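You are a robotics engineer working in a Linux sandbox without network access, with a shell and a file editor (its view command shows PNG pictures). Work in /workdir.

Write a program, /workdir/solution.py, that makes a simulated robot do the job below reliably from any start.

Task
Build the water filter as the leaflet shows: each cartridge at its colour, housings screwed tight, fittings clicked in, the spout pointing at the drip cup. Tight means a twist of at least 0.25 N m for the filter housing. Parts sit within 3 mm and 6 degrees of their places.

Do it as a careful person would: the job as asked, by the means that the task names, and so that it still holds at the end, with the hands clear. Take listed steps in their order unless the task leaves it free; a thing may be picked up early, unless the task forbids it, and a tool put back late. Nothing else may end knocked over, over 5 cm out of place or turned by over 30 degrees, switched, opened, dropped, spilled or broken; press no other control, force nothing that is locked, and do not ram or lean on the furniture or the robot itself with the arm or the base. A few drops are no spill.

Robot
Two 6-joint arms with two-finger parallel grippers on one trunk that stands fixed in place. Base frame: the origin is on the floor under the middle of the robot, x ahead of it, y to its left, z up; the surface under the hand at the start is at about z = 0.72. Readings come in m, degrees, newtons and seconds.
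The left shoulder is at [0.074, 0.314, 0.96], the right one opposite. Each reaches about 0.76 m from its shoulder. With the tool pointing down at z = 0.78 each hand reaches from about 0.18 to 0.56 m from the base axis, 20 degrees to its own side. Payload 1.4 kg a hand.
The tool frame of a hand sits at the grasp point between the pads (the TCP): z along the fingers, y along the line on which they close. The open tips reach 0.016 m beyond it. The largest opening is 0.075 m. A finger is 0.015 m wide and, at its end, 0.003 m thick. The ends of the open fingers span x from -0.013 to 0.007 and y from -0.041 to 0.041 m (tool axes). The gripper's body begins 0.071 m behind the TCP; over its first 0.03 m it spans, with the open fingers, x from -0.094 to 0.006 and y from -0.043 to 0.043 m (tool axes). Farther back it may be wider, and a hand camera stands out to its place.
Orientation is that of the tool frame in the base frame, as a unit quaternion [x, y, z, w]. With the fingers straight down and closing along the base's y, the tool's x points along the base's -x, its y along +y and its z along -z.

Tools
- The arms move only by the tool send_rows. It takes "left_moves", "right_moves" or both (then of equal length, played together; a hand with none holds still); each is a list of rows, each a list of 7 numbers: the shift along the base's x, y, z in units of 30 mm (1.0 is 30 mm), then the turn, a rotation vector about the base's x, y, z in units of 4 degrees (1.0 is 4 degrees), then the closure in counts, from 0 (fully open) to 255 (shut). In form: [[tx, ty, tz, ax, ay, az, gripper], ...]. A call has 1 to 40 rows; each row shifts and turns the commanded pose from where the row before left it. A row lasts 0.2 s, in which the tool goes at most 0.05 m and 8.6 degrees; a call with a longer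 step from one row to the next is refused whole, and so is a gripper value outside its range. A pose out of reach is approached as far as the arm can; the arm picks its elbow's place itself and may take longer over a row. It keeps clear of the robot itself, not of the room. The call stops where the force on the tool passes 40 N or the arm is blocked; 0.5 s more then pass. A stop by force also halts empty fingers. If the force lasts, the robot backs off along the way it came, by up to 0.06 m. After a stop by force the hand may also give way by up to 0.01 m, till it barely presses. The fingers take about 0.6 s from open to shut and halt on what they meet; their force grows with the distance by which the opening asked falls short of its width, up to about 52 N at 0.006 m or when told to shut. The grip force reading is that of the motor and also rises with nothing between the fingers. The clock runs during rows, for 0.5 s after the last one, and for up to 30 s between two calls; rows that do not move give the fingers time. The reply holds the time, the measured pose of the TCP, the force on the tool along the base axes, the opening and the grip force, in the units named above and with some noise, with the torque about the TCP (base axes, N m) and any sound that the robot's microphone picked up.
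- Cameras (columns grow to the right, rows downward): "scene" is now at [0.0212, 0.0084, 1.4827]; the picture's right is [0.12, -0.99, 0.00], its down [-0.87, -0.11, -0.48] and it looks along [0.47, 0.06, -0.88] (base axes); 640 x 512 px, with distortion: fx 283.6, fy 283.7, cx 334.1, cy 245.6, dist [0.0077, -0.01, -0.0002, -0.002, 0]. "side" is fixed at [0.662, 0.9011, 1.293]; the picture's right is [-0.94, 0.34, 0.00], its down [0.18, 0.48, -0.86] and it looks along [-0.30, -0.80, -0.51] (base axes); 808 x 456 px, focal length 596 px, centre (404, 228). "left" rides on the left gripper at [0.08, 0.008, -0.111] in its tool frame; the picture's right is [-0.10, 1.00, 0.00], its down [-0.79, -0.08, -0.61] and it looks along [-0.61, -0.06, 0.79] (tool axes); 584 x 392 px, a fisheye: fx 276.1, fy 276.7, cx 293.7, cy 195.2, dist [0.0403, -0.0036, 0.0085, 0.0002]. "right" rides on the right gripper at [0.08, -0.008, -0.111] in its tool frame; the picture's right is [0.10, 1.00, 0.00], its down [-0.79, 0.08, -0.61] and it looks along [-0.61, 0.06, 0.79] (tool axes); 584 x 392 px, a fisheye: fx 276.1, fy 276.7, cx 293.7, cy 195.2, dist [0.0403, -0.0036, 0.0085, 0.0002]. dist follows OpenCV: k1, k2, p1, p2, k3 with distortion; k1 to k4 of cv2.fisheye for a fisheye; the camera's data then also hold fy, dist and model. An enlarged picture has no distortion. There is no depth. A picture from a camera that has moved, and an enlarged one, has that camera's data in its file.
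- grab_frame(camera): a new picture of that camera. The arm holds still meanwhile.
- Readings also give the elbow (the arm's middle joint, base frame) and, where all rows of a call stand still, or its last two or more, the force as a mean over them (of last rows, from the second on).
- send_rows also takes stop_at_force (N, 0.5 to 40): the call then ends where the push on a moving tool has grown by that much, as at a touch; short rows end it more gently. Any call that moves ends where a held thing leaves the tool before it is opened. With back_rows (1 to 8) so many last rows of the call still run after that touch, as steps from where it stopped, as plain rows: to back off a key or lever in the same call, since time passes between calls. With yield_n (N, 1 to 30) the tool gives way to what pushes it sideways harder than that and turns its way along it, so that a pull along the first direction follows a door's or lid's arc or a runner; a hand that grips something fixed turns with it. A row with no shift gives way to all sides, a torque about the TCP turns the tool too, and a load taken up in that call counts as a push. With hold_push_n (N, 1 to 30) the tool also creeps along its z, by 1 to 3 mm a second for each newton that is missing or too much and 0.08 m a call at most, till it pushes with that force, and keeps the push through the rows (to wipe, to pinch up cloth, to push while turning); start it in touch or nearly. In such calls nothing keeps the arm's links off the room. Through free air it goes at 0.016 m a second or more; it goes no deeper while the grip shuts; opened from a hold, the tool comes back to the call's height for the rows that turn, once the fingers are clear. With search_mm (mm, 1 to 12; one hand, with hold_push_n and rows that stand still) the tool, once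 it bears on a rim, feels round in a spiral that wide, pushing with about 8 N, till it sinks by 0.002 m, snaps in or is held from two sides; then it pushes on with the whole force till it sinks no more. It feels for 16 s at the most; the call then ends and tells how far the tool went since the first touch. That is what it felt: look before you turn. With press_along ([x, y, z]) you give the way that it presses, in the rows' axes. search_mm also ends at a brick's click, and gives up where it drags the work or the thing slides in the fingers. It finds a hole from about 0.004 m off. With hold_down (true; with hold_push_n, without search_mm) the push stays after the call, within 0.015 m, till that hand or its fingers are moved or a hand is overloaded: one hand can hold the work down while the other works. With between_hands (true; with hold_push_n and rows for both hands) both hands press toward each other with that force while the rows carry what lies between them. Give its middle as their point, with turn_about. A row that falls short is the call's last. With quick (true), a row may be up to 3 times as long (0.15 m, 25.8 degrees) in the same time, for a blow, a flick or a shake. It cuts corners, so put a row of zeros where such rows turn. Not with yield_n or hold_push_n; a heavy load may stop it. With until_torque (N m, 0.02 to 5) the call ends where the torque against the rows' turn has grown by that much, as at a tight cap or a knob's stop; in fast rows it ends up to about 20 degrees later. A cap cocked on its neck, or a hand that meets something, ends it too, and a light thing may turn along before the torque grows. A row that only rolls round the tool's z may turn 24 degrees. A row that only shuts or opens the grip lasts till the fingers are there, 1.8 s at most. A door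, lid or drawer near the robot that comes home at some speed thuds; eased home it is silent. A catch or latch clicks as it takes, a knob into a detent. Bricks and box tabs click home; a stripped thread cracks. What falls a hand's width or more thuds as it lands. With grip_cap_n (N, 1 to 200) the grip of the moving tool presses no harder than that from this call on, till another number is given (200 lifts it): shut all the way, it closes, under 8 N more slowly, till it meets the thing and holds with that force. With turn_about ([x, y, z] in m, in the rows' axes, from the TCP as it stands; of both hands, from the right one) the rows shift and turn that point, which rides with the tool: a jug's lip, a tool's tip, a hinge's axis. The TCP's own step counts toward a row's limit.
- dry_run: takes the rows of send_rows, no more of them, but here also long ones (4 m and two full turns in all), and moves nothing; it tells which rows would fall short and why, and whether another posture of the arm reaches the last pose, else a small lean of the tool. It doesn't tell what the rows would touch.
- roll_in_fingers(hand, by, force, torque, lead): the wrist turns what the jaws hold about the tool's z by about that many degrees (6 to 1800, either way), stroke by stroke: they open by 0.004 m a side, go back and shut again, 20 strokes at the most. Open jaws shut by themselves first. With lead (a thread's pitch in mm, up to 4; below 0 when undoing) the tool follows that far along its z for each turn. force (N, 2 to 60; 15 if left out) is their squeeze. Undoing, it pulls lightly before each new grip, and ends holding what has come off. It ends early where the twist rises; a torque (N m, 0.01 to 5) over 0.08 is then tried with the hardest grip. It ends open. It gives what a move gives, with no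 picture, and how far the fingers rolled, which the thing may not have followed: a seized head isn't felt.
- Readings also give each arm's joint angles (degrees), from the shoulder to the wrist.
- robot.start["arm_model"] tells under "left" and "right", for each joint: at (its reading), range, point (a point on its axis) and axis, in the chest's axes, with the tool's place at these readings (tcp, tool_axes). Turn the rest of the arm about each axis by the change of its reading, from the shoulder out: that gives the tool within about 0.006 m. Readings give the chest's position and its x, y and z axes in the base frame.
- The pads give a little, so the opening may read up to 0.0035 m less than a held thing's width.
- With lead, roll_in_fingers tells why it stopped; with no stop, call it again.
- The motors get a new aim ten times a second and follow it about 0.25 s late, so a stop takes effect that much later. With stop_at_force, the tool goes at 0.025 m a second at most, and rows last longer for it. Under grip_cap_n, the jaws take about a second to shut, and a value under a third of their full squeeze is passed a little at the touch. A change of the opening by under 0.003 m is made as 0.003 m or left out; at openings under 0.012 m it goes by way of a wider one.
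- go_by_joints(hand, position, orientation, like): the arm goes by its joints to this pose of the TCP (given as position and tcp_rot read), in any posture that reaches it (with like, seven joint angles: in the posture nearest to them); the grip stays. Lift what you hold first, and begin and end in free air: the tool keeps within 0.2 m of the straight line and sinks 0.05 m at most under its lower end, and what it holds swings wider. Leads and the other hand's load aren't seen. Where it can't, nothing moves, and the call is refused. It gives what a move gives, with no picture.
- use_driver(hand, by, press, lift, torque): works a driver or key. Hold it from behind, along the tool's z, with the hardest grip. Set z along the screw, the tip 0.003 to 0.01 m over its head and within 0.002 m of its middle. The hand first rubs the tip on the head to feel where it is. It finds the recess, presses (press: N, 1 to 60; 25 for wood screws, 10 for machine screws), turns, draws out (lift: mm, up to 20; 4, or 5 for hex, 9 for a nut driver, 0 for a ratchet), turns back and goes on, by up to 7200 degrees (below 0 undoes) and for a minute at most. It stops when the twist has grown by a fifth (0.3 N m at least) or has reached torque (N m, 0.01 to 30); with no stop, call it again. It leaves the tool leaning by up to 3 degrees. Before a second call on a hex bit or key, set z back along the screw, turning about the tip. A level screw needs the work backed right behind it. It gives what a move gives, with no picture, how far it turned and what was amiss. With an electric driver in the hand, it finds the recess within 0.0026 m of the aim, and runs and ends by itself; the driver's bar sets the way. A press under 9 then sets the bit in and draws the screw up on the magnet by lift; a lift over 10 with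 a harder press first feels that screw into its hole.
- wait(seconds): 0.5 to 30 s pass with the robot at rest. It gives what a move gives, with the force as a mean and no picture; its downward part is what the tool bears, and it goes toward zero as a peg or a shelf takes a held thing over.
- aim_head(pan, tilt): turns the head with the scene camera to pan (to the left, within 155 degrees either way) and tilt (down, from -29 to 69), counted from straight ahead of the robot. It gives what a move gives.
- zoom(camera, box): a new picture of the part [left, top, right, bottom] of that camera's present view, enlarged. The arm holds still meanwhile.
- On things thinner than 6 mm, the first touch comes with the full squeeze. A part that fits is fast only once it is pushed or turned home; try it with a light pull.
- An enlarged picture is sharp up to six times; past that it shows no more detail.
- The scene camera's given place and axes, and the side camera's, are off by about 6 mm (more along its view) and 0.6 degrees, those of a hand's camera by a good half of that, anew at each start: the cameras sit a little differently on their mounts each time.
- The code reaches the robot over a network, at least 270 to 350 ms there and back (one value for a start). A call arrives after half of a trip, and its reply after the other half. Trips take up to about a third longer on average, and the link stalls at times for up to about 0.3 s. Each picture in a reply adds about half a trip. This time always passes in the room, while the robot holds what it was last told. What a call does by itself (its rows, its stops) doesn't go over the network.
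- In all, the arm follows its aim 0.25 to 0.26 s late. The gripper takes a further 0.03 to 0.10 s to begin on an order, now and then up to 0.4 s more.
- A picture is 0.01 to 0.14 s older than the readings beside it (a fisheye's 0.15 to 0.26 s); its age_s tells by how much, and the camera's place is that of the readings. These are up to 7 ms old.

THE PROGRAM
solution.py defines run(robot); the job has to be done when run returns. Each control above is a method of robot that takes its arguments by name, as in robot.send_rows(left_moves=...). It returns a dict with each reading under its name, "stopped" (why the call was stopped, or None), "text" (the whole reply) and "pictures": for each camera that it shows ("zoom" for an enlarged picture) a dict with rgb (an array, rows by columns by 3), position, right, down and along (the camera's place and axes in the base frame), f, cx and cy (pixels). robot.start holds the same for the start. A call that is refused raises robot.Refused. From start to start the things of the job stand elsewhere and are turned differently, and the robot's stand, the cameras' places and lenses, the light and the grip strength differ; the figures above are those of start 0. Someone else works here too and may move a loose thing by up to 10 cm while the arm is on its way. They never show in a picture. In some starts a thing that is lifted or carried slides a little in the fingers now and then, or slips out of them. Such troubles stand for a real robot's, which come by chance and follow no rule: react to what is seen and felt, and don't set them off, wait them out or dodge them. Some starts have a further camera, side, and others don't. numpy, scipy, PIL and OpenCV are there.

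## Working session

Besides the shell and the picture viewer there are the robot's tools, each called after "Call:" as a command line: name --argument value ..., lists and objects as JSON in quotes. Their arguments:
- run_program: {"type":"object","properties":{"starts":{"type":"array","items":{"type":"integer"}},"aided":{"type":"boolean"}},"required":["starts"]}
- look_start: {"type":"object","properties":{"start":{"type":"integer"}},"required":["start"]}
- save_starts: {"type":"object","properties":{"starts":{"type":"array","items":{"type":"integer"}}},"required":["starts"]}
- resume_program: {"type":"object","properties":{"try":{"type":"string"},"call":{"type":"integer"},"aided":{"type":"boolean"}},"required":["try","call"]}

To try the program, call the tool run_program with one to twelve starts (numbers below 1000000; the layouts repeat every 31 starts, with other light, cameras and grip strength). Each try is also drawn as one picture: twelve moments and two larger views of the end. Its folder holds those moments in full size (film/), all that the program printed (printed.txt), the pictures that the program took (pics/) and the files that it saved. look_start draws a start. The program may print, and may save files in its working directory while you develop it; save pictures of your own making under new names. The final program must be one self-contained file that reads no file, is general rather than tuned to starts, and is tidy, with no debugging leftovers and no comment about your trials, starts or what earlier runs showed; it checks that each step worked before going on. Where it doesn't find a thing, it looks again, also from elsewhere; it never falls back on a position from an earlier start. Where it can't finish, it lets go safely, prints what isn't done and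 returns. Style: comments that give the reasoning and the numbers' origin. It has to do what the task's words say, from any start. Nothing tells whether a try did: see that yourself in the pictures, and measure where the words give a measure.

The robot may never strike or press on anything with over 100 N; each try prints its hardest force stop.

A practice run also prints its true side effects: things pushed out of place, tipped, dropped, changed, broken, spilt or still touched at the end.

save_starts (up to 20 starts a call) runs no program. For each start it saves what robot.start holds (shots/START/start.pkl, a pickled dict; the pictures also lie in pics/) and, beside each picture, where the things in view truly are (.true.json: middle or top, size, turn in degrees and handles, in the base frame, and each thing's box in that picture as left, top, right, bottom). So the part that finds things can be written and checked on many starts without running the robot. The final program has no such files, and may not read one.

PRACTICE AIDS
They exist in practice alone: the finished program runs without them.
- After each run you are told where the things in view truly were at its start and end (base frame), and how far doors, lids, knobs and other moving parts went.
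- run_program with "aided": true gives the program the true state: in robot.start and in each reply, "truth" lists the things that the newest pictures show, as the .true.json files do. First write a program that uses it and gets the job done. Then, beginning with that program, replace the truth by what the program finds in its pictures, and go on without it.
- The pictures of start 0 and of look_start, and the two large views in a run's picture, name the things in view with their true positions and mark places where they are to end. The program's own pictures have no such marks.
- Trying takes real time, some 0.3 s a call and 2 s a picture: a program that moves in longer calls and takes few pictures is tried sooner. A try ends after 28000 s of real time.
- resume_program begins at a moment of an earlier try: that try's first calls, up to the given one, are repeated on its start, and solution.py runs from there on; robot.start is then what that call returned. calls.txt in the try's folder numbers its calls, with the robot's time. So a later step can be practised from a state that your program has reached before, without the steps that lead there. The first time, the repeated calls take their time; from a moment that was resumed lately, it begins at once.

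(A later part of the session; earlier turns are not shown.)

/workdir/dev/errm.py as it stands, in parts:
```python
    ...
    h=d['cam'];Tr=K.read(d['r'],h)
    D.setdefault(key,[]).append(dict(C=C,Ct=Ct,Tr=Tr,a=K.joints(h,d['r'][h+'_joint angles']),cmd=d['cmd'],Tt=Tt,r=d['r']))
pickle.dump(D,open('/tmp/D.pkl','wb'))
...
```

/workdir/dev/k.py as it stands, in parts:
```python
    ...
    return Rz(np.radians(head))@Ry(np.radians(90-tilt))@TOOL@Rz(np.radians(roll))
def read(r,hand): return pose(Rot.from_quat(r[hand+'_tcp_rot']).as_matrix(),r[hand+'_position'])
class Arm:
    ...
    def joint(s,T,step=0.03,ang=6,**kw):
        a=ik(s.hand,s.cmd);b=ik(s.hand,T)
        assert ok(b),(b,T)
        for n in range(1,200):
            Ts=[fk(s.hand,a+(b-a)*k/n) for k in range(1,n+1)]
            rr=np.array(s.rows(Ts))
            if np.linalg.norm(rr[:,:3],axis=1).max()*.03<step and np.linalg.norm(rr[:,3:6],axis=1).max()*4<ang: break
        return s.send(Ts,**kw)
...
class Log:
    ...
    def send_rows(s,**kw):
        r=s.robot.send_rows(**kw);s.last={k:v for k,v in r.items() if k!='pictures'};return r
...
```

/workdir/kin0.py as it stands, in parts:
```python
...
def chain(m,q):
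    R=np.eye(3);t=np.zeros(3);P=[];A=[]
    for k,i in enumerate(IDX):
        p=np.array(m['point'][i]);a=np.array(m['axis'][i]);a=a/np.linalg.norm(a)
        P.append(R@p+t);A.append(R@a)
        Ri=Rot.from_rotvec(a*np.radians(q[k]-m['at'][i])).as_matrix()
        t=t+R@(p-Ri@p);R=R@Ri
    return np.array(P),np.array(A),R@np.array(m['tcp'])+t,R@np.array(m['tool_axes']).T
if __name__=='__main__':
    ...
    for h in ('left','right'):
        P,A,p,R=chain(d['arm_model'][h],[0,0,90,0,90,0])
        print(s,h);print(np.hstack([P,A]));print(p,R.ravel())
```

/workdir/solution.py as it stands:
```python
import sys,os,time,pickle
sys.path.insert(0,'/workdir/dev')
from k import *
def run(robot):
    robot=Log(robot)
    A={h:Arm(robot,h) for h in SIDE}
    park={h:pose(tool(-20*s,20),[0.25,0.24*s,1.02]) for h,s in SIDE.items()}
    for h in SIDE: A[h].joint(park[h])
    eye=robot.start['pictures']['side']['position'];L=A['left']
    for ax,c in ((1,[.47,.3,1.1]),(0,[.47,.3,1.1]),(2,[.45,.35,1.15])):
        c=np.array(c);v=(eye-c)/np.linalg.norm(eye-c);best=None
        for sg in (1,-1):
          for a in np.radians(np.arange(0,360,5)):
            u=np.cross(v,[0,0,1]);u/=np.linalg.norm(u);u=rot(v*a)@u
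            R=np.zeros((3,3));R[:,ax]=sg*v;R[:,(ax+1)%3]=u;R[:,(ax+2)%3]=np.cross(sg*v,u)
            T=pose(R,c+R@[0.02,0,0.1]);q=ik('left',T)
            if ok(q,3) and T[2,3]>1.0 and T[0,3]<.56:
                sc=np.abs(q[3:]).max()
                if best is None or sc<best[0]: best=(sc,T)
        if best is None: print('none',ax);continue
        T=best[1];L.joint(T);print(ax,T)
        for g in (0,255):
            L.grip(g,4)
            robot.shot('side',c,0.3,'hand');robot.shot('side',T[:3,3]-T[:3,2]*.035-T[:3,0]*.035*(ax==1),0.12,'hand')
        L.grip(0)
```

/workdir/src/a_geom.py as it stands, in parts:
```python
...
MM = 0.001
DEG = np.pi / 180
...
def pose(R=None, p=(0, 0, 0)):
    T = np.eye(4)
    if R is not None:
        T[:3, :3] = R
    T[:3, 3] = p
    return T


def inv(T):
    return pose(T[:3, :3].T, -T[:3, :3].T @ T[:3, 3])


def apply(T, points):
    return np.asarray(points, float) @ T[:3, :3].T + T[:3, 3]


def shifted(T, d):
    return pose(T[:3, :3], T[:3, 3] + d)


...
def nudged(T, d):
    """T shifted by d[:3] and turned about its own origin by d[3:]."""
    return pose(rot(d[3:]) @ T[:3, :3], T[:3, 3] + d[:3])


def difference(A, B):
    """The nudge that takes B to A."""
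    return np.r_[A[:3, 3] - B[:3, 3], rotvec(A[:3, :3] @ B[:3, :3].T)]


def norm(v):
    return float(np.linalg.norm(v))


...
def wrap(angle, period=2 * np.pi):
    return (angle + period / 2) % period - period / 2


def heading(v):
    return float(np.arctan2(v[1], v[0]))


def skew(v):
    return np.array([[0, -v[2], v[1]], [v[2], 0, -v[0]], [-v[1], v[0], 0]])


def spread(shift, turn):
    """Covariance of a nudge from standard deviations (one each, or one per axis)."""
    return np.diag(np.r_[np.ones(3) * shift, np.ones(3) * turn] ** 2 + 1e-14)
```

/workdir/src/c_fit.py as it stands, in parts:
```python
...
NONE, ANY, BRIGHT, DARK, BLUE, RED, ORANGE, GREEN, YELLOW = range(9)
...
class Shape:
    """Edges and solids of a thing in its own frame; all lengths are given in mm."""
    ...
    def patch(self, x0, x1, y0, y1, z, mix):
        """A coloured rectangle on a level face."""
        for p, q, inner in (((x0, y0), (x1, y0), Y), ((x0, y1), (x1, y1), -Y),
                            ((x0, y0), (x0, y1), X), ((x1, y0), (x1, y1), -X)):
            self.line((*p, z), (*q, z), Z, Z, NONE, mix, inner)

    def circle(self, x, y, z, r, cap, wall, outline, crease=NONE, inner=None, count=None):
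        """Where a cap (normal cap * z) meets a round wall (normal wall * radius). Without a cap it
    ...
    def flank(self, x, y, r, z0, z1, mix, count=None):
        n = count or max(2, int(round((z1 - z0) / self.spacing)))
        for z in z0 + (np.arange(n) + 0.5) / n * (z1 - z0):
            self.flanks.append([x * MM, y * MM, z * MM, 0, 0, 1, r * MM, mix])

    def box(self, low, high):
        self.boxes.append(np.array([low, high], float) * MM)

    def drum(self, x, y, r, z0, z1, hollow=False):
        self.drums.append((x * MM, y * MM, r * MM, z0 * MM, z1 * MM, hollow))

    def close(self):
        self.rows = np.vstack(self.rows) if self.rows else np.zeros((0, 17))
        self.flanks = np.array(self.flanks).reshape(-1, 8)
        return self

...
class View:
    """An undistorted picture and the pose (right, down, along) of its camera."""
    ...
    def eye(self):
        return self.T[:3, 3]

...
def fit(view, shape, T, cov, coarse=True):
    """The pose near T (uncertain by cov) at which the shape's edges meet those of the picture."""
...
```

```bash
cd /workdir
cat > src/b_kin.py <<'E'
from a_geom import *

# ----------------------------------------------------------------------------------------------
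# Kinematics (link lengths and ranges from robot.start["arm_model"], the same for both arms)
# ----------------------------------------------------------------------------------------------
# Angles: waist, shoulder, elbow, wrist pitch, wrist yaw, roll; all zero with the upper arm upright
# and the forearm and tool pointing ahead. Every function takes stacks of angles or poses.
SIDE = {"left": 1.0, "right": -1.0}
AXES = (2, 1, 1, 1, 2, 0)
LINKS = np.array([[.02, 0, 0], [0, 0, .264], [.245, 0, .06], [.074, 0, 0], [0, 0, 0], [.1663, 0, -.044]])
TOOL = np.array([[0, 0, 1.0], [0, 1, 0], [-1, 0, 0]])
# The elbow is straight at -76 degrees and the wrist locks at a yaw of 90: both ranges stop short.
LOW = np.array([-140, -88, -70, -88, -82, -118]) * DEG
HIGH = np.array([140, 118, 85, 88, 82, 118]) * DEG


def waist(hand):
    return np.array([0.06, 0.3 * SIDE[hand], 0.96])


def spin(axis, angle):
    """Rotation matrices about a coordinate axis."""
    angle = np.asarray(angle, float)
    R = np.zeros(angle.shape + (3, 3))
    i, j = (axis + 1) % 3, (axis + 2) % 3
    R[..., axis, axis] = 1
    R[..., i, i] = R[..., j, j] = np.cos(angle)
    R[..., j, i] = np.sin(angle)
    R[..., i, j] = -R[..., j, i]
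    return R


def poses(R, p):
    shape = np.broadcast_shapes(np.shape(R)[:-2], np.shape(p)[:-1])
    T = np.zeros(shape + (4, 4))
    T[..., :3, :3], T[..., :3, 3], T[..., 3, 3] = R, p, 1
    return T


def chain(hand, q):
    """Tool pose, and each joint's place and frame."""
    q = np.asarray(q, float)
    p, R = np.broadcast_to(waist(hand), q.shape[:-1] + (3,)), np.eye(3)
    places, frames = [], []
    for k in range(6):
        R = R @ spin(AXES[k], q[..., k])
        places.append(p)
        frames.append(R)
        p = p + R @ LINKS[k]
    return poses(R @ TOOL, p), np.stack(places, -2), np.stack(frames, -3)


def forward(hand, q):
    return chain(hand, q)[0]


def backward(hand, T):
    """Joint angles for a tool pose, with the elbow up; NaN where it is out of reach."""
    R = T[..., :3, :3] @ TOOL.T
    wrist = T[..., :3, 3] - R @ LINKS[5] - waist(hand)
    q0 = np.arctan2(wrist[..., 1], wrist[..., 0])
    M = spin(2, -q0) @ R
    pitch = np.arctan2(-M[..., 2, 0], M[..., 0, 0])
    r = np.hypot(wrist[..., 0], wrist[..., 1]) - LINKS[0, 0] - LINKS[3, 0] * np.cos(pitch)
    z = wrist[..., 2] + LINKS[3, 0] * np.sin(pitch)
    d, upper, fore = np.hypot(r, z), norm(LINKS[1]), norm(LINKS[2])
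    with np.errstate(invalid="ignore"):
        q1 = np.arctan2(r, z) - np.arccos((d * d + upper ** 2 - fore ** 2) / (2 * d * upper))
        bend = np.arccos((d * d - upper ** 2 - fore ** 2) / (2 * upper * fore))
    q2 = bend - np.arctan2(LINKS[2, 0], LINKS[2, 2])
    return np.stack([q0, q1, q2, wrap(pitch - q1 - q2), np.arcsin(np.clip(M[..., 1, 0], -1, 1)),
                     np.arctan2(-M[..., 1, 2], M[..., 1, 1])], -1)


def jacobian(hand, q, point):
    """Shift of a point riding with the tool, and the tool's turn, for a turn of each joint."""
    _, places, frames = chain(hand, q)
    axes = frames[np.arange(6), :, AXES]
    return np.vstack([np.cross(axes, point - places).T, axes.T])


def weight_torques(hand, q):
    """Rough torque of the arm's own weight on each joint (N m); only its shape over q matters."""
    T, places, frames = chain(hand, q)
    axes = frames[np.arange(6), :, AXES]
    torques = np.zeros(6)
    for centre, mass, last in (((places[1] + places[2]) / 2, 1.1, 1), ((places[2] + places[3]) / 2, 0.7, 2),
                               (places[4], 0.45, 3), ((places[5] + T[:3, 3]) / 2, 1.0, 5)):
        lever = centre - places[:last + 1]
        torques[:last + 1] -= 9.81 * mass * (axes[:last + 1, 0] * lever[:, 1] - axes[:last + 1, 1] * lever[:, 0])
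    return torques


def attitude(bearing, lean, roll=0.0):
    """The tool pointing down, leant toward a bearing (the camera goes low), then rolled."""
    return spin(2, bearing) @ spin(1, np.pi / 2 - np.asarray(lean)) @ TOOL @ spin(2, roll)
E
cat > src/e_arm.py <<'E'
from b_kin import *
from c_fit import *

# ----------------------------------------------------------------------------------------------
# One arm: its calibration, its camera and its motion
# ----------------------------------------------------------------------------------------------
OPEN = 0.075
# How far a joint's aim must lead it before it moves; the shoulder's grows with the weight on it.
DEAD_BAND = np.array([0.22, 0.45, 0.55, 0.55, 0.5, 0.45]) * DEG
DEAD_BAND_PER_NM = np.array([0, 0.05, 0.02, 0, 0, 0]) * DEG
# What the readings miss, with the size to expect: joint offsets, sag per N m, gear play, the place
# of the arm's foot, and the place of the camera on the wrist.
OFFSET, SAG, PLAY, FOOT, WRIST = (slice(6 * k, 6 * k + 6) for k in range(5))
ERROR_MEAN = np.r_[np.zeros(6), [0, .05, .03, .25, .3, .05], [.2, .05, .03, .04, .09, .05], np.zeros(12)] * DEG
ERROR_SIZE = np.r_[np.array([1, .7, 1, 2, 2, 2, .01, .04, .15, .25, .3, .2] + [.04] * 6) * DEG,
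                   [4 * MM] * 3, [.7 * DEG] * 3, [4 * MM] * 3, [.5 * DEG, .5 * DEG, 1.5 * DEG]]


def camera_pose(picture):
    axes = np.array([picture["right"], picture["down"], picture["along"]]).T
    return pose(Rotation.from_matrix(axes).as_matrix(), picture["position"])


def about(point, origin):
    """Matrix that restates a nudge about `origin` as a nudge about `point`."""
    M = np.eye(6)
    M[:3, 3:] = -skew(point - origin)
    return M


class Arm:
    """Poses are true ones in the room unless they are called nominal; q are the motors' angles."""

    def __init__(self, robot, hand):
        self.robot, self.hand = robot, hand
        start = robot.start
        model = start["arm_model"][hand]
        tool = pose(Rotation.from_matrix(np.array(model["tool_axes"]).T).as_matrix(),
                    np.add(model["tcp"], start["chest position"]))
        self.lens = {k: start["pictures"][hand][k] for k in ("f", "fy", "cx", "cy", "dist")}
        self.frame = np.array(start["pictures"][hand]["rgb"].shape[1::-1])
        self.nominal_mount = inv(tool) @ camera_pose(start["pictures"][hand])
        self.fingers = np.eye(4)        # the true TCP from the one that the camera's mount implies
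        self.error, self.error_cov = ERROR_MEAN.copy(), np.diag(ERROR_SIZE ** 2)
        self.aim = backward(hand, tool)
        self.closure = 0.0
        self.side = np.zeros(6)         # the side of its play that each gear rests on
        self.q = self.aim
        self.heard = ""
        self.read(start)

    # ---- what the readings say

    def read(self, reply):
        """Takes in a reply. The joint readings are coarse, so the tool's pose refines them."""
        hand, s = self.hand, SIDE[self.hand]
        a = reply[hand + "_joint angles"]
        q = np.array([-s * a[0], a[1], a[3] - 90, a[4], s * (a[5] - 90), -s * a[6]]) * DEG
        T = pose(Rotation.from_quat(reply[hand + "_tcp_rot"]).as_matrix(), reply[hand + "_position"])
        weights = 1 / np.r_[[0.1 * MM] * 3, [0.06 * DEG] * 3, [0.04 * DEG] * 6]
        rows = np.vstack([jacobian(hand, q, T[:3, 3]), np.eye(6)]) * weights[:, None]
        q += np.linalg.lstsq(rows, np.r_[difference(T, forward(hand, q)), np.zeros(6)] * weights)[0]
        self.side = np.clip(self.side - (q - self.q) / (0.25 * DEG), -1, 1)
        self.q = q
        self.force = np.array(reply[hand + "_force"])
        self.torque = np.array(reply[hand + "_ft_torque"])
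        self.opening = reply[hand + "_opening"]
        self.squeeze = reply[hand + "_finger_force"]

    def slack(self, q, side):
        """How far each link stands from its motor."""
        e = self.error
        return e[OFFSET] + e[SAG] * weight_torques(self.hand, q) + e[PLAY] * side

    @property
    def foot(self):
        there = pose(None, waist(self.hand))
        return nudged(there, self.error[FOOT]) @ inv(there)

    @property
    def wrist(self):
        return nudged(np.eye(4), self.error[WRIST])

    @property
    def mount(self):
        """The camera in the frame of the true TCP."""
        return inv(self.fingers) @ self.nominal_mount

    def tcp_at(self, q, side=0):
        return self.foot @ forward(self.hand, q + self.slack(q, side)) @ self.wrist @ self.fingers

    @property
    def tcp(self):
        return self.tcp_at(self.q, self.side)

    def links_for(self, T):
        return backward(self.hand, inv(self.foot) @ T @ inv(self.wrist @ self.fingers))

    def joints_for(self, T):
        """Motor angles for a stack of poses, good to a few tenths of a degree."""
        return self.links_for(T) - self.slack(np.array([0, 20, 0, 50, 0, 0]) * DEG, 0)

    def exact_joints_for(self, T, side=0):
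        links = self.links_for(T)
        return links - self.slack(links - self.error[OFFSET], side)

    def error_jacobian(self, q, side, point):
        """Nudge about a point that each error gives to what the hand sees."""
        links = q + self.slack(q, side)
        J = jacobian(self.hand, links, apply(inv(self.foot), point))
        T = self.foot @ forward(self.hand, links)
        return np.hstack([J, J * weight_torques(self.hand, q), J * side, about(point, waist(self.hand)),
                          about(point, T[:3, 3]) @ np.kron(np.eye(2), T[:3, :3])])

    def doubt(self, point):
        """Covariance of where this hand's camera sees a thing at a point."""
        J = self.error_jacobian(self.q, self.side, point)
        M = about(point, self.tcp[:3, 3])
        return J @ self.error_cov @ J.T + M @ spread(0.5 * MM, 0.15 * DEG) @ M.T

    # ---- the camera

    def window(self, points):
        """The box of the fisheye picture whose enlargement covers the points."""
        c = apply(inv(self.tcp @ self.mount), points)
        xy = np.clip(c[:, :2] / np.maximum(c[:, 2:], 0.02), -1.7, 1.7)
        low, high = xy.min(0), xy.max(0)
        middle, half = (low + high) / 2, max((high - low).max() / 2, 0.18)
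        lens = self.lens
        K = np.array([[lens["f"], 0, lens["cx"]], [0, lens["fy"], lens["cy"]], [0, 0, 1]])
        dist = np.array(lens["dist"], float)
        # The enlargement is the square round the undistorted box, so a flat box sets it. One that
        # is held back by the picture's edge is widened until the square takes everything in.
        for _ in range(12):
            ends = cv2.fisheye.distortPoints(np.array([[middle - [half, 0], middle + [half, 0]]]), K, dist)[0]
            left, right = np.clip(ends[:, 0], [0, 40], [self.frame[0] - 40, self.frame[0]])
            row = np.clip(ends[:, 1].mean(), 10, self.frame[1] - 10)
            got = cv2.fisheye.undistortPoints(np.array([[[left, row], [right, row]]]), K, dist)[0]
            if got[:, 1].mean() - (got[1, 0] - got[0, 0]) / 2 < low[1] + 0.02:
                break
            half *= 1.1
        return [float(v) for v in (left, row - 10, right, row + 10)]

    def shoot(self, points):
        """An enlarged picture that takes in the points."""
        picture = self.robot.zoom(camera=self.hand, box=self.window(points))["pictures"]["zoom"]
        q = backward(self.hand, camera_pose(picture) @ inv(self.nominal_mount))
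        view = View(picture, self.tcp_at(q, self.side) @ self.mount)
        view.q, view.side = q, self.side
        return view

    # ---- motion

    def send(self, aims, **options):
        """Sends the motors through a list of aims. Returns why it stopped early, if it did."""
        for first in range(0, len(aims), 40):
            part = np.array([self.aim] + list(aims[first:first + 40]))
            T = forward(self.hand, part)
            rows = [[*(difference(b, a) / np.repeat([30 * MM, 4 * DEG], 3)).tolist(), self.closure]
                    for a, b in zip(T, T[1:])]
            reply = self.robot.send_rows(**{self.hand + "_moves": rows}, **options)
            self.read(reply)
            self.aim = part[-1]
            self.heard += reply["text"]
            if reply["stopped"]:
                if "commanded pose is now the measured one" in reply["text"]:
                    self.aim = self.q
                return reply["stopped"]
        return None

    def paced(self, corners, speed):
        """Aims along a joint path that starts and ends gently, at most `speed` (m/s) fast."""
        corners = np.array([self.aim] + list(corners))
        fine = np.concatenate([np.linspace(a, b, 12, endpoint=False) for a, b in zip(corners, corners[1:])]
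                              + [corners[-1:]])
        T = forward(self.hand, fine)
        shift = np.linalg.norm(np.diff(T[:, :3, 3], axis=0), axis=1)
        turn = Rotation.from_matrix(T[1:, :3, :3] @ T[:-1, :3, :3].transpose(0, 2, 1)).magnitude()
        # A row lasts 0.2 s and may go 0.05 m and 8.6 degrees.
        rows = np.r_[0, np.cumsum(np.maximum(shift / (0.2 * speed), turn / min(7 * DEG, speed * 0.75)) + 1e-9)]
        steps = np.ones(int(np.ceil(rows[-1])) + (2 if rows[-1] > 2 else 0))
        if len(steps) > 4:
            steps[[0, 1, -2, -1]] = 0.33, 0.67, 0.67, 0.33
        marks = np.cumsum(steps) / steps.sum() * rows[-1]
        return np.stack([np.interp(marks, rows, fine[:, j]) for j in range(6)], 1)

    def dead_band(self, q):
        return DEAD_BAND + DEAD_BAND_PER_NM * np.abs(weight_torques(self.hand, q))

    def follow(self, corners, speed=0.18, **options):
        """Goes through joint angles, each aim led by the friction that its joint has to overcome."""
        aims, lead, before = [], self.aim - self.q, self.q
        for q in corners:
            way, band = q - before, self.dead_band(q)
            wanted = np.sign(way) * band
            lead = lead + (wanted - lead) * np.clip(np.abs(way) / (0.15 * DEG), 0, 1)
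            if not aims:
                aims.append(before + lead)
            aims.append(q + lead)
            before = q
        return self.send(self.paced(aims, speed), **options)

    def line(self, T, start=None):
        """Joint angles along the straight way to a pose."""
        start = self.tcp if start is None else start
        d = difference(T, start)
        n = int(max(norm(d[:3]) / 0.015, norm(d[3:]) / (5 * DEG))) + 1
        side = -np.sign(self.exact_joints_for(T) - self.q)
        return [self.exact_joints_for(nudged(start, d * k / n), side) for k in range(1, n + 1)]

    def glide(self, T, speed=0.08, **options):
        return self.follow(self.line(T), speed, **options)

    def settle(self, T, point=None, tolerance=(0.6 * MM, 0.6 * MM, 1.0 * MM), turn=1.0 * DEG, tries=8):
        """Nudges the joints until a point (tool frame) lies where pose T would put it.

        The joints stick and slip by some tenths of a degree, so each round moves only the few that
        do the most good, and the turn is allowed to stay a little off."""
        point = np.zeros(3) if point is None else point
        scale = np.r_[tolerance, [turn] * 3]
        for attempt in range(tries + 1):
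            now = self.tcp
            miss = np.r_[apply(T, point) - apply(now, point), difference(T, now)[3:]] / scale
            if np.abs(miss).max() < 1 or attempt == tries:
                return np.abs(miss).max() < 1
            J = jacobian(self.hand, self.q, apply(now, point)) / scale[:, None]
            lead, band = self.aim - self.q, self.dead_band(self.q)
            best = None
            for mask in range(1, 64):
                used = (mask >> np.arange(6)) & 1 > 0
                way = np.zeros(6)
                way[used] = np.linalg.lstsq(J[:, used], miss)[0]
                scatter = np.where(way * lead > 0, 0.1, 0.16) * DEG * used
                cost = norm(miss - J @ way) ** 2 + norm(J * scatter) ** 2 * 0.25
                if best is None or cost < best[0]:
                    best = cost, way
            way = best[1]
            push = np.maximum(np.sign(way) * lead, 0.65 * band)
            self.send([np.where(way != 0, self.q + way + np.sign(way) * push, self.q + 0.6 * lead)])

    def grip(self, width, **options):
        """Asks for an opening and waits for the fingers."""
        self.closure = float(np.clip(255 * (1 - width / OPEN), 0, 255))
        return self.send([self.aim], **options)


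def calibrate(arm, sightings, base, base_free):
    """Fits the arm's errors so that all its sightings of the base agree. Returns the base's pose,
    which is fitted along (flat on the table) if it is free."""
    flat = -np.eye(6)[:, [0, 1, 5]] * base_free
    for _ in range(4):
        total = np.diag(np.r_[ERROR_SIZE, 0.1, 0.1, 0.5] ** -2.0)
        pull = np.r_[(ERROR_MEAN - arm.error) / ERROR_SIZE ** 2, np.zeros(3)]
        for q, side, seen, cov in sightings:
            tcp = arm.tcp_at(q, side)
            miss = difference(tcp @ arm.mount @ seen, base)
            J = np.hstack([arm.error_jacobian(q, side, base[:3, 3]), flat])
            M = about(base[:3, 3], tcp[:3, 3])
            weight = np.linalg.inv(cov + M @ spread(0.4 * MM, 0.1 * DEG) @ M.T)
            total += J.T @ weight @ J
            pull -= J.T @ weight @ miss
        step = np.linalg.solve(total, pull)
        arm.error = arm.error + step[:-3]
        base = nudged(base, -flat @ step[-3:])
    arm.error_cov = np.linalg.inv(total)[:-3, :-3]
    return base
E
cat > src/d_shapes.py <<'E'
from c_fit import *

TABLE = 0.72
COLLAR_X, COLLAR_Y, DECK, COLLAR_TOP = (-88, 0, 88), 30, 36, 53
SOCKET_Y, SHELF = -50, 14
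SOCKETS = {"nipple": (-112, 31.5, 5.4), "spout": (45, 43.5, 6.4), "knob": (112, 31.5, 5.4)}   # x, top, bore


def base_shape():
    s = Shape()
    for x, mix in zip(COLLAR_X, (BLUE, DARK, ORANGE)):
        s.patch(x - 23.9, x + 23.9, -16.3, -3.5, DECK, mix)
        s.circle(x, COLLAR_Y, COLLAR_TOP, 20.95, 1, -1, BRIGHT, BRIGHT)
        s.circle(x, COLLAR_Y, 60, 3.5, 1, 1, NONE, BRIGHT)
        s.drum(x, COLLAR_Y, 21.5, DECK, COLLAR_TOP, hollow=True)
        s.drum(x, COLLAR_Y, 5, DECK, 58.5)
    for x, top, bore in SOCKETS.values():
        s.circle(x, SOCKET_Y, top, bore, 1, -1, BRIGHT, BRIGHT, count=16)
        s.circle(x, SOCKET_Y, top, 10.9, 1, 1, ANY, BRIGHT)
        s.flank(x, SOCKET_Y, 10.9, SHELF + 3, top, DARK)
        s.drum(x, SOCKET_Y, 10.9, SHELF, top)
    s.spacing = 8
    s.line((-135, 79, DECK - 0.6), (135, 79, DECK - 0.6), Z, Y, BRIGHT)
    for side in (1, -1):
        s.line((side * 139.2, -15, DECK - 0.6), (side * 139.2, 75, DECK - 0.6), Z, side * X, BRIGHT)
        s.line((side * 139.2, -75, SHELF - 1), (side * 139.2, -25, SHELF - 1), Z, side * X, BRIGHT)
    s.box((-139, -20, 0), (139, 79, DECK - 0.5))
    s.box((-139, -80, 0), (139, 0, SHELF - 1))
    return s.close()


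BASE = base_shape()
E
cat > dev/build.py <<'E'
"""build.py [experiment.py|-] : concatenates src/*.py into solution.py; with an argument adds dev hooks"""
import sys,glob,re
parts=[]
for f in sorted(glob.glob('/workdir/src/*.py')):
    t=re.sub(r'^from [a-z]_\w+ import \*\n','',open(f).read(),flags=re.M).strip('\n')
    parts.append(t)
for f in sys.argv[1:2]:
    parts.append(open('/workdir/dev/hooks.py').read())
    if f!='-': parts.append(open(f).read())
open('/workdir/solution.py','w').write('\n\n\n'.join(parts)+'\n')
compile(open('/workdir/solution.py').read(),'solution.py','exec')
E
cat > dev/hooks.py <<'E'
import pickle, time, os, sys
np.set_printoptions(precision=2, suppress=True, linewidth=200)
cv2.setNumThreads(1)
U6=np.repeat([MM,DEG],3)
def dump(name,obj): pickle.dump(obj,open(name+'.pkl','wb'))
def pack(view): return dict(pic=dict(rgb=view.rgb,f=view.f,cx=view.centre[0]+.5,cy=view.centre[1]+.5),T=view.T)
E
cat > dev/x1.py <<'E'
def ball(c,r): return np.array(c)+r*np.vstack([np.eye(3),-np.eye(3)])
def run(robot):
    t=[t for t in robot.start['truth'] if 'base' in t['name']][0]
    base=pose(spin(2,t['yaw']*DEG),np.array(t['centre'])*[1,1,0]+[0,0,.72]);B=base[:3,3]+[0,0,.03]
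    A={h:Arm(robot,h) for h in SIDE};log=dict(views=[],fingers=[],moves=[],settle=[],sight={})
    park={h:pose(attitude(-20*s*DEG,20*DEG),[0.25,0.24*s,1.02]) for h,s in SIDE.items()}
    for h in SIDE: A[h].follow([A[h].joints_for(park[h])])
    corners=apply(base,[[x,y,.03] for x in (-.16,.16) for y in (-.1,.1)])
    for h,s in SIDE.items():
        arm=A[h];S=[];rng=np.random.default_rng(1);cand=[]
        while len(cand)<150:
            p=np.array([rng.uniform(.2,.48),rng.uniform(-.08,.3)*s,rng.uniform(.93,1.03)])
            T=pose(attitude(heading(p-waist(h))+rng.uniform(-70,70)*DEG,rng.uniform(-15,50)*DEG,rng.uniform(-70,70)*DEG),p);q=arm.joints_for(T)
            if not (np.all(q>LOW+6*DEG) and np.all(q<HIGH-6*DEG)): continue
            C=T@arm.mount;c=apply(inv(C),B)
            if c[2]<0 or abs(c[0]/c[2])>0.6 or not -0.9<c[1]/c[2]<-0.25 or C[2,3]<.94 or norm(c)>.45: continue
            cand.append(q)
        Js=[arm.error_jacobian(q,np.zeros(6),B)/np.r_[[.6*MM]*3,[.15*DEG]*3][:,None]*ERROR_SIZE for q in cand];H=np.eye(30);chosen=[]
        for _ in range(12):
            k=int(np.argmax([np.linalg.slogdet(H+J.T@J)[1] for J in Js]));H+=Js[k].T@Js[k];chosen.append(cand[k])
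        while chosen:
            q=chosen.pop(int(np.argmin([norm(c-arm.q) for c in chosen])));q0=arm.q
            arm.follow([q]);log['moves'].append((h,q0,q,arm.q,arm.aim))
            v=arm.shoot(corners);f=fit(v,BASE,base,arm.doubt(base[:3,3])*2)
            print(h,round(f.support,2),f.count,difference(f.T,base)/U6)
            if f.support>.6: S.append((v.q,v.side,inv(v.T)@f.T,f.cov));calibrate(arm,S,base,False)
        log['sight'][h]=S
        for y,x,lean,bear in ((.32,.36,25,0),(.30,.28,-5,0),(.10,.3,20,-30)) if h=='left' else ((-.25,.36,25,0),(-.25,.28,-5,0),(-.08,.25,10,20)):
            T=pose(attitude(bear*DEG,lean*DEG),[x,y,.99 if lean>0 else .95]);arm.follow([arm.joints_for(T)])
            v=arm.shoot(apply(arm.tcp@arm.mount,[[-1,-1.45,1],[1,.4,1]]));log['views'].append(dict(pack(v),hand=h,tcp=arm.tcp))
            if lean<=20:
                v=arm.shoot(apply(arm.tcp,[[0,-.065,-.03],[0,.065,-.03],[0,0,.025]]));log['fingers'].append(dict(pack(v),hand=h,tcp=v.T@inv(arm.mount),opening=arm.opening))
        for k in range(4):
            T=pose(attitude(-s*rng.uniform(10,40)*DEG,rng.uniform(30,50)*DEG),[rng.uniform(.35,.5),rng.uniform(0,.1)*s,.95]);arm.follow([arm.exact_joints_for(T)])
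            for j in range(2):
                e=[difference(arm.tcp,T)/U6];n=0
                while n<10 and not arm.settle(T,tries=1): n+=1;e.append(difference(arm.tcp,T)/U6)
                print('settle',n+1,np.array([np.hypot(*x[:2]) for x in e]).round(1),difference(arm.tcp,T)/U6);log['settle'].append((n+1,e))
                if j==0:
                    T=shifted(T,[0,0,-.015]);q0=arm.q;q=arm.exact_joints_for(T);arm.glide(T,.04);log['moves'].append((h,q0,q,arm.q,arm.aim))
        arm.follow([arm.joints_for(park[h])])
        log[h]=arm.error
    log['base']=base;dump('log',log)
E
python3 dev/build.py dev/x1.py
```

```text
(no output)
```

Call:
run_program --starts '[0,9]' --aided true

```text
start 0: the program crashed; ended at 136 s after 100 calls; force stops 0; side effects: none; picture: runs/009_start0/film.png
truly, at the start (base frame, m): water filter base middle [0.483, 0.079, 0.75], turned -94.0 degrees; seal ring middle [0.312, 0.158, 0.734], turned -81.0 degrees; sediment cartridge middle [0.304, 0.233, 0.777], turned 176.0 degrees; spacer disc middle [0.322, -0.364, 0.725], turned -51.0 degrees; seal ring middle [0.326, 0.071, 0.734], turned -81.0 degrees; carbon cartridge middle [0.484, 0.269, 0.777], turned -87.0 degrees; spacer disc middle [0.408, -0.328, 0.725], turned 30.0 degrees; seal ring middle [0.339, -0.015, 0.734], turned -81.0 degrees; ceramic cartridge middle [0.578, 0.317, 0.777], turned 89.0 degrees; spacer disc middle [0.502, -0.12, 0.725], turned 43.0 degrees; drip cup middle [0.264, -0.138, 0.73], turned -113.0 degrees; drip grid middle [0.282, 0.417, 0.733], turned 81.0 degrees; filter housing middle [0.355, 0.361, 0.785], turned -84.0 degrees; filter housing middle [0.463, 0.343, 0.785], turned -71.0 degrees; filter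 housing middle [0.663, 0.407, 0.748], turned -4.0 degrees; inlet nipple middle [0.606, -0.161, 0.73], turned 82.0 degrees
truly, at the end (base frame, m): water filter base middle [0.483, 0.079, 0.75], turned -94.0 degrees; seal ring middle [0.312, 0.158, 0.734], turned -81.0 degrees; sediment cartridge middle [0.304, 0.233, 0.777], turned 176.0 degrees; spacer disc middle [0.322, -0.364, 0.725], turned -51.0 degrees; seal ring middle [0.326, 0.071, 0.734], turned -81.0 degrees; carbon cartridge middle [0.484, 0.269, 0.777], turned -87.0 degrees; spacer disc middle [0.408, -0.328, 0.725], turned 30.0 degrees; seal ring middle [0.339, -0.015, 0.734], turned -81.0 degrees; ceramic cartridge middle [0.578, 0.317, 0.777], turned 89.0 degrees; spacer disc middle [0.502, -0.12, 0.725], turned 43.0 degrees; drip cup middle [0.264, -0.138, 0.73], turned -113.0 degrees; drip grid middle [0.282, 0.417, 0.733], turned 81.0 degrees; filter housing middle [0.355, 0.361, 0.785], turned -84.0 degrees; filter housing middle [0.463, 0.343, 0.785], turned -71.0 degrees; filter housing middle [0.663, 0.407, 0.748], turned -4.0 degrees; inlet nipple middle [0.606, -0.161, 0.73], turned 82.0 degrees
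  0.09 -0.02]
left 0.83 480 [-0.96  1.    0.51  0.05  0.04  0.07]
left 0.81 453 [-0.41  0.11  0.07 -0.13  0.14  0.01]
left 0.91 472 [-1.48  0.25 -0.17 -0.01  0.16 -0.06]
left 0.76 465 [ 0.51 -0.09  0.44  0.   -0.14  0.  ]
left 0.78 457 [-1.45  1.12 -1.69  0.12  0.29 -0.08]
left 0.79 457 [ 0.06  0.18 -0.06  0.02  0.02 -0.06]
left 0.76 441 [-2.89  3.33 -1.8   0.58  0.34  0.07]
settle 2 [2.5 0.5] [-0.09 -0.24  0.11  0.34 -0.52  0.02]
settle 1 [1.2] [-0.3   0.3  -0.47  0.2   0.02  0.24]
settle 6 [2.4 2.5 0.4 0.2 0.3 0.2] [-0.13 -0.06 -0.77  0.51  0.03 -0.09]
settle 1 [1.2] [-0.51 -0.15 -0.81  0.13  0.1   0.1 ]
settle 2 [2.3 1.3] [-0.1  -0.09 -0.03 -0.32  0.69 -0.22]
settle 5 [0.8 0.5 0.4 0.2 0.5] [ 0.15  0.11 -0.57 -0.3  -0.11  0.4 ]
settle 2 [2.4 0.8] [-0.14 -0.25  0.3  -0.42  0.1  -0.26]
settle 4 [1.3 0.7 0.5 1.6] [ 0.45 -0.43 -0.89  0.12 -0.3   0.26]
right 0.76 456 [ -9.22 -11.15  -6.3   -2.66  -0.87   1.92]
right 0.81 459 [ 0.46 -2.1  -4.21 -0.34 -0.26  0.11]
right 0.82 458 [ 5.42  0.02  2.5   0.74 -0.46 -0.15]
right 0.87 455 [ 0.91  1.42  1.16  0.25 -0.05 -0.02]
right 0.9 474 [-0.38 -0.27  0.84 -0.09  0.16 -0.04]
right 0.85 477 [ 0.43 -0.3   1.    0.02  0.08 -0.13]
right 0.88 477 [-1.34  1.07 -0.05  0.07  0.11  0.12]
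right 0.89 476 [-0.54  0.63 -0.16  0.02  0.11  0.06]
right 0.0 0 [0. 0. 0. 0. 0. 0.]
right 0.88 477 [-1.04  0.11 -0.08 -0.06  0.05  0.09]
right 0.87 477 [-0.75 -0.3  -0.41 -0.07  0.08  0.05]
right 0.86 476 [ 0.93  0.53  1.04  0.12 -0.14 -0.01]
Traceback (most recent call last):
  File "solution.py", line 787, in run
    while n<10 and not arm.settle(T,tries=1): n+=1;e.append(difference(arm.tcp,T)/U6)
                       ~~~~~~~~~~^^^^^^^^^^^
  File "solution.py", line 712, in settle
    self.send([np.where(way != 0, self.q + way + np.sign(way) * push, self.q + 0.6 * lead)])
    ~~~~~~~~~^^^^^^^^^^^^^^^^^^^^^^^^^^^^^^^^^^^^^^^^^^^^^^^^^^^^^^^^^^^^^^^^^^^^^^^^^^^^^^^
  File "solution.py", line 634, in send
    reply = self.robot.send_rows(**{self.hand + "_moves": rows}, **options)
Refused: row 1 steps farther than a row can; nothing moved

start 9: the program ran to its end; ended at 193 s after 134 calls; force stops 0; side effects: none; picture: runs/009_start9/film.png
truly, at the start (base frame, m): water filter base middle [0.461, -0.053, 0.75], turned 90.0 degrees; seal ring middle [0.291, 0.042, 0.734], turned -87.0 degrees; sediment cartridge middle [0.265, 0.234, 0.777], turned -89.0 degrees; spacer disc middle [0.313, -0.474, 0.725], turned -103.0 degrees; seal ring middle [0.295, -0.046, 0.734], turned -87.0 degrees; carbon cartridge middle [0.47, 0.143, 0.777], turned -89.0 degrees; spacer disc middle [0.551, -0.469, 0.725], turned 85.0 degrees; seal ring middle [0.3, -0.133, 0.734], turned -87.0 degrees; ceramic cartridge middle [0.541, 0.19, 0.777], turned -67.0 degrees; spacer disc middle [0.683, -0.35, 0.725], turned 134.0 degrees; drip cup middle [0.267, -0.249, 0.73], turned -83.0 degrees; drip grid middle [0.298, 0.159, 0.733], turned -163.0 degrees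; filter housing middle [0.298, 0.361, 0.748], turned 80.0 degrees; filter housing middle [0.415, 0.228, 0.785], turned -58.0 degrees; filter housing middle [0.577, 0.299, 0.748], turned -155.0 degrees; inlet nipple middle [0.358, -0.495, 0.73], turned -9.0 degrees
truly, at the end (base frame, m): water filter base middle [0.461, -0.053, 0.75], turned 90.0 degrees; seal ring middle [0.291, 0.042, 0.734], turned -87.0 degrees; sediment cartridge middle [0.265, 0.234, 0.777], turned -89.0 degrees; spacer disc middle [0.313, -0.474, 0.725], turned -103.0 degrees; seal ring middle [0.295, -0.046, 0.734], turned -87.0 degrees; carbon cartridge middle [0.47, 0.143, 0.777], turned -89.0 degrees; spacer disc middle [0.551, -0.469, 0.725], turned 85.0 degrees; seal ring middle [0.3, -0.133, 0.734], turned -87.0 degrees; ceramic cartridge middle [0.541, 0.19, 0.777], turned -67.0 degrees; spacer disc middle [0.683, -0.35, 0.725], turned 134.0 degrees; drip cup middle [0.267, -0.249, 0.73], turned -83.0 degrees; drip grid middle [0.298, 0.159, 0.733], turned -163.0 degrees; filter housing middle [0.298, 0.361, 0.748], turned 80.0 degrees; filter housing middle [0.415, 0.228, 0.785], turned -58.0 degrees; filter housing middle [0.577, 0.299, 0.748], turned -155.0 degrees; inlet nipple middle [0.358, -0.495, 0.73], turned -9.0 degrees
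left 0.82 424 [20.73 -0.75  5.59 -0.   -3.46  0.46]
left 0.93 431 [ -1.76 -11.81   2.36  -1.11   0.13   0.15]
left 0.91 420 [-7.21  3.82 -3.6  -0.1   0.78 -0.06]
left 0.83 421 [-0.69 -7.06  0.23 -0.49  0.14  0.15]
left 0.92 429 [-1.5   1.84 -0.59  0.39  0.35  0.1 ]
left 0.9 421 [ 0.14 -1.47  1.33 -0.19 -0.1   0.04]
left 0.86 406 [ 0.83  2.1   0.15  0.05 -0.09  0.29]
left 0.78 416 [ 0.42  1.77 -0.58  0.18 -0.07  0.04]
left 0.86 459 [-2.5   1.34 -0.84  0.14  0.26 -0.08]
left 0.69 456 [-0.28  0.38  0.79 -0.05 -0.01 -0.04]
left 0.92 418 [ 0.99  1.11 -0.09  0.09 -0.05  0.18]
left 0.9 414 [-0.46 -1.58 -0.19 -0.31  0.11  0.07]
settle 4 [0.8 3.5 1.2 1.1] [-0.57  0.18 -0.46  0.09  0.39  0.6 ]
settle 1 [1.9] [-0.17 -0.47 -0.42  0.1   0.13 -0.21]
settle 3 [4.5 1.6 0.5] [-0.39  0.08  0.29 -0.48 -0.08 -0.23]
settle 5 [1.8 1.1 0.7 1.2 1.1] [-0.14  0.08 -0.32 -0.21  0.1  -0.01]
settle 3 [1.9 0.7 0.7] [-0.25  0.27 -0.03 -0.01  0.53 -0.14]
settle 4 [1.4 1.  0.7 0.6] [-0.36  0.45 -0.77  0.02  0.22  0.18]
settle 1 [2.4] [-0.28  0.29  0.95  0.57  0.24  0.13]
settle 2 [2.1 0.6] [ 0.15 -0.32 -0.56  0.29  0.    0.03]
right 0.82 410 [ 6.32  3.34 10.47  0.53 -2.28 -0.57]
right 0.79 411 [-2.63 -2.9  -2.67 -0.26  0.13  0.02]
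right 0.73 410 [-2.11  0.09 -0.69 -0.05  0.16 -0.25]
right 0.8 420 [-1.04  0.95 -0.89  0.11  0.12 -0.21]
right 0.94 443 [ 0.41  0.87 -0.82 -0.04  0.04 -0.06]
right 0.85 450 [-3.07 -0.83  0.35 -0.21  0.48  0.05]
right 0.92 422 [ 1.88  1.67  1.68  0.22 -0.15  0.02]
right 0.95 424 [ 1.07  0.96  0.29 -0.   -0.29  0.02]
right 0.79 406 [-0.23 -0.66  0.46 -0.05 -0.15 -0.17]
right 0.81 405 [-0.48 -0.83 -0.32 -0.23 -0.01 -0.06]
right 0.86 415 [-1.69  0.3  -0.5  -0.02  0.27  0.11]
right 0.93 420 [-1.    0.33 -0.59  0.01  0.07 -0.09]
settle 3 [3.3 0.8 0.9] [-0.51 -0.54 -0.85 -0.36 -0.17  0.04]
settle 7 [1.4 0.3 0.2 0.3 0.2 1.2 0.4] [-0.01  0.06 -0.61 -0.31 -0.37 -0.01]
settle 3 [3.7 1.3 1. ] [ 0.13 -0.6  -0.4   0.36  0.18  0.28]
settle 3 [1.1 0.9 0.8] [ 0.07  0.35  0.04  0.09 -0.28  0.11]
settle 1 [3.4] [-0.19 -0.43 -0.83  0.04  0.12  0.1 ]
settle 7 [1.5 0.3 0.3 0.1 0.2 0.1 0.2] [ 0.14 -0.06 -0.42  0.25 -0.09 -0.  ]
settle 2 [1.8 1. ] [-0.37  0.47  0.53  0.51  0.15  0.31]
settle 1 [0.9] [ 0.29  0.21 -0.87  0.18 -0.12 -0.05]
```

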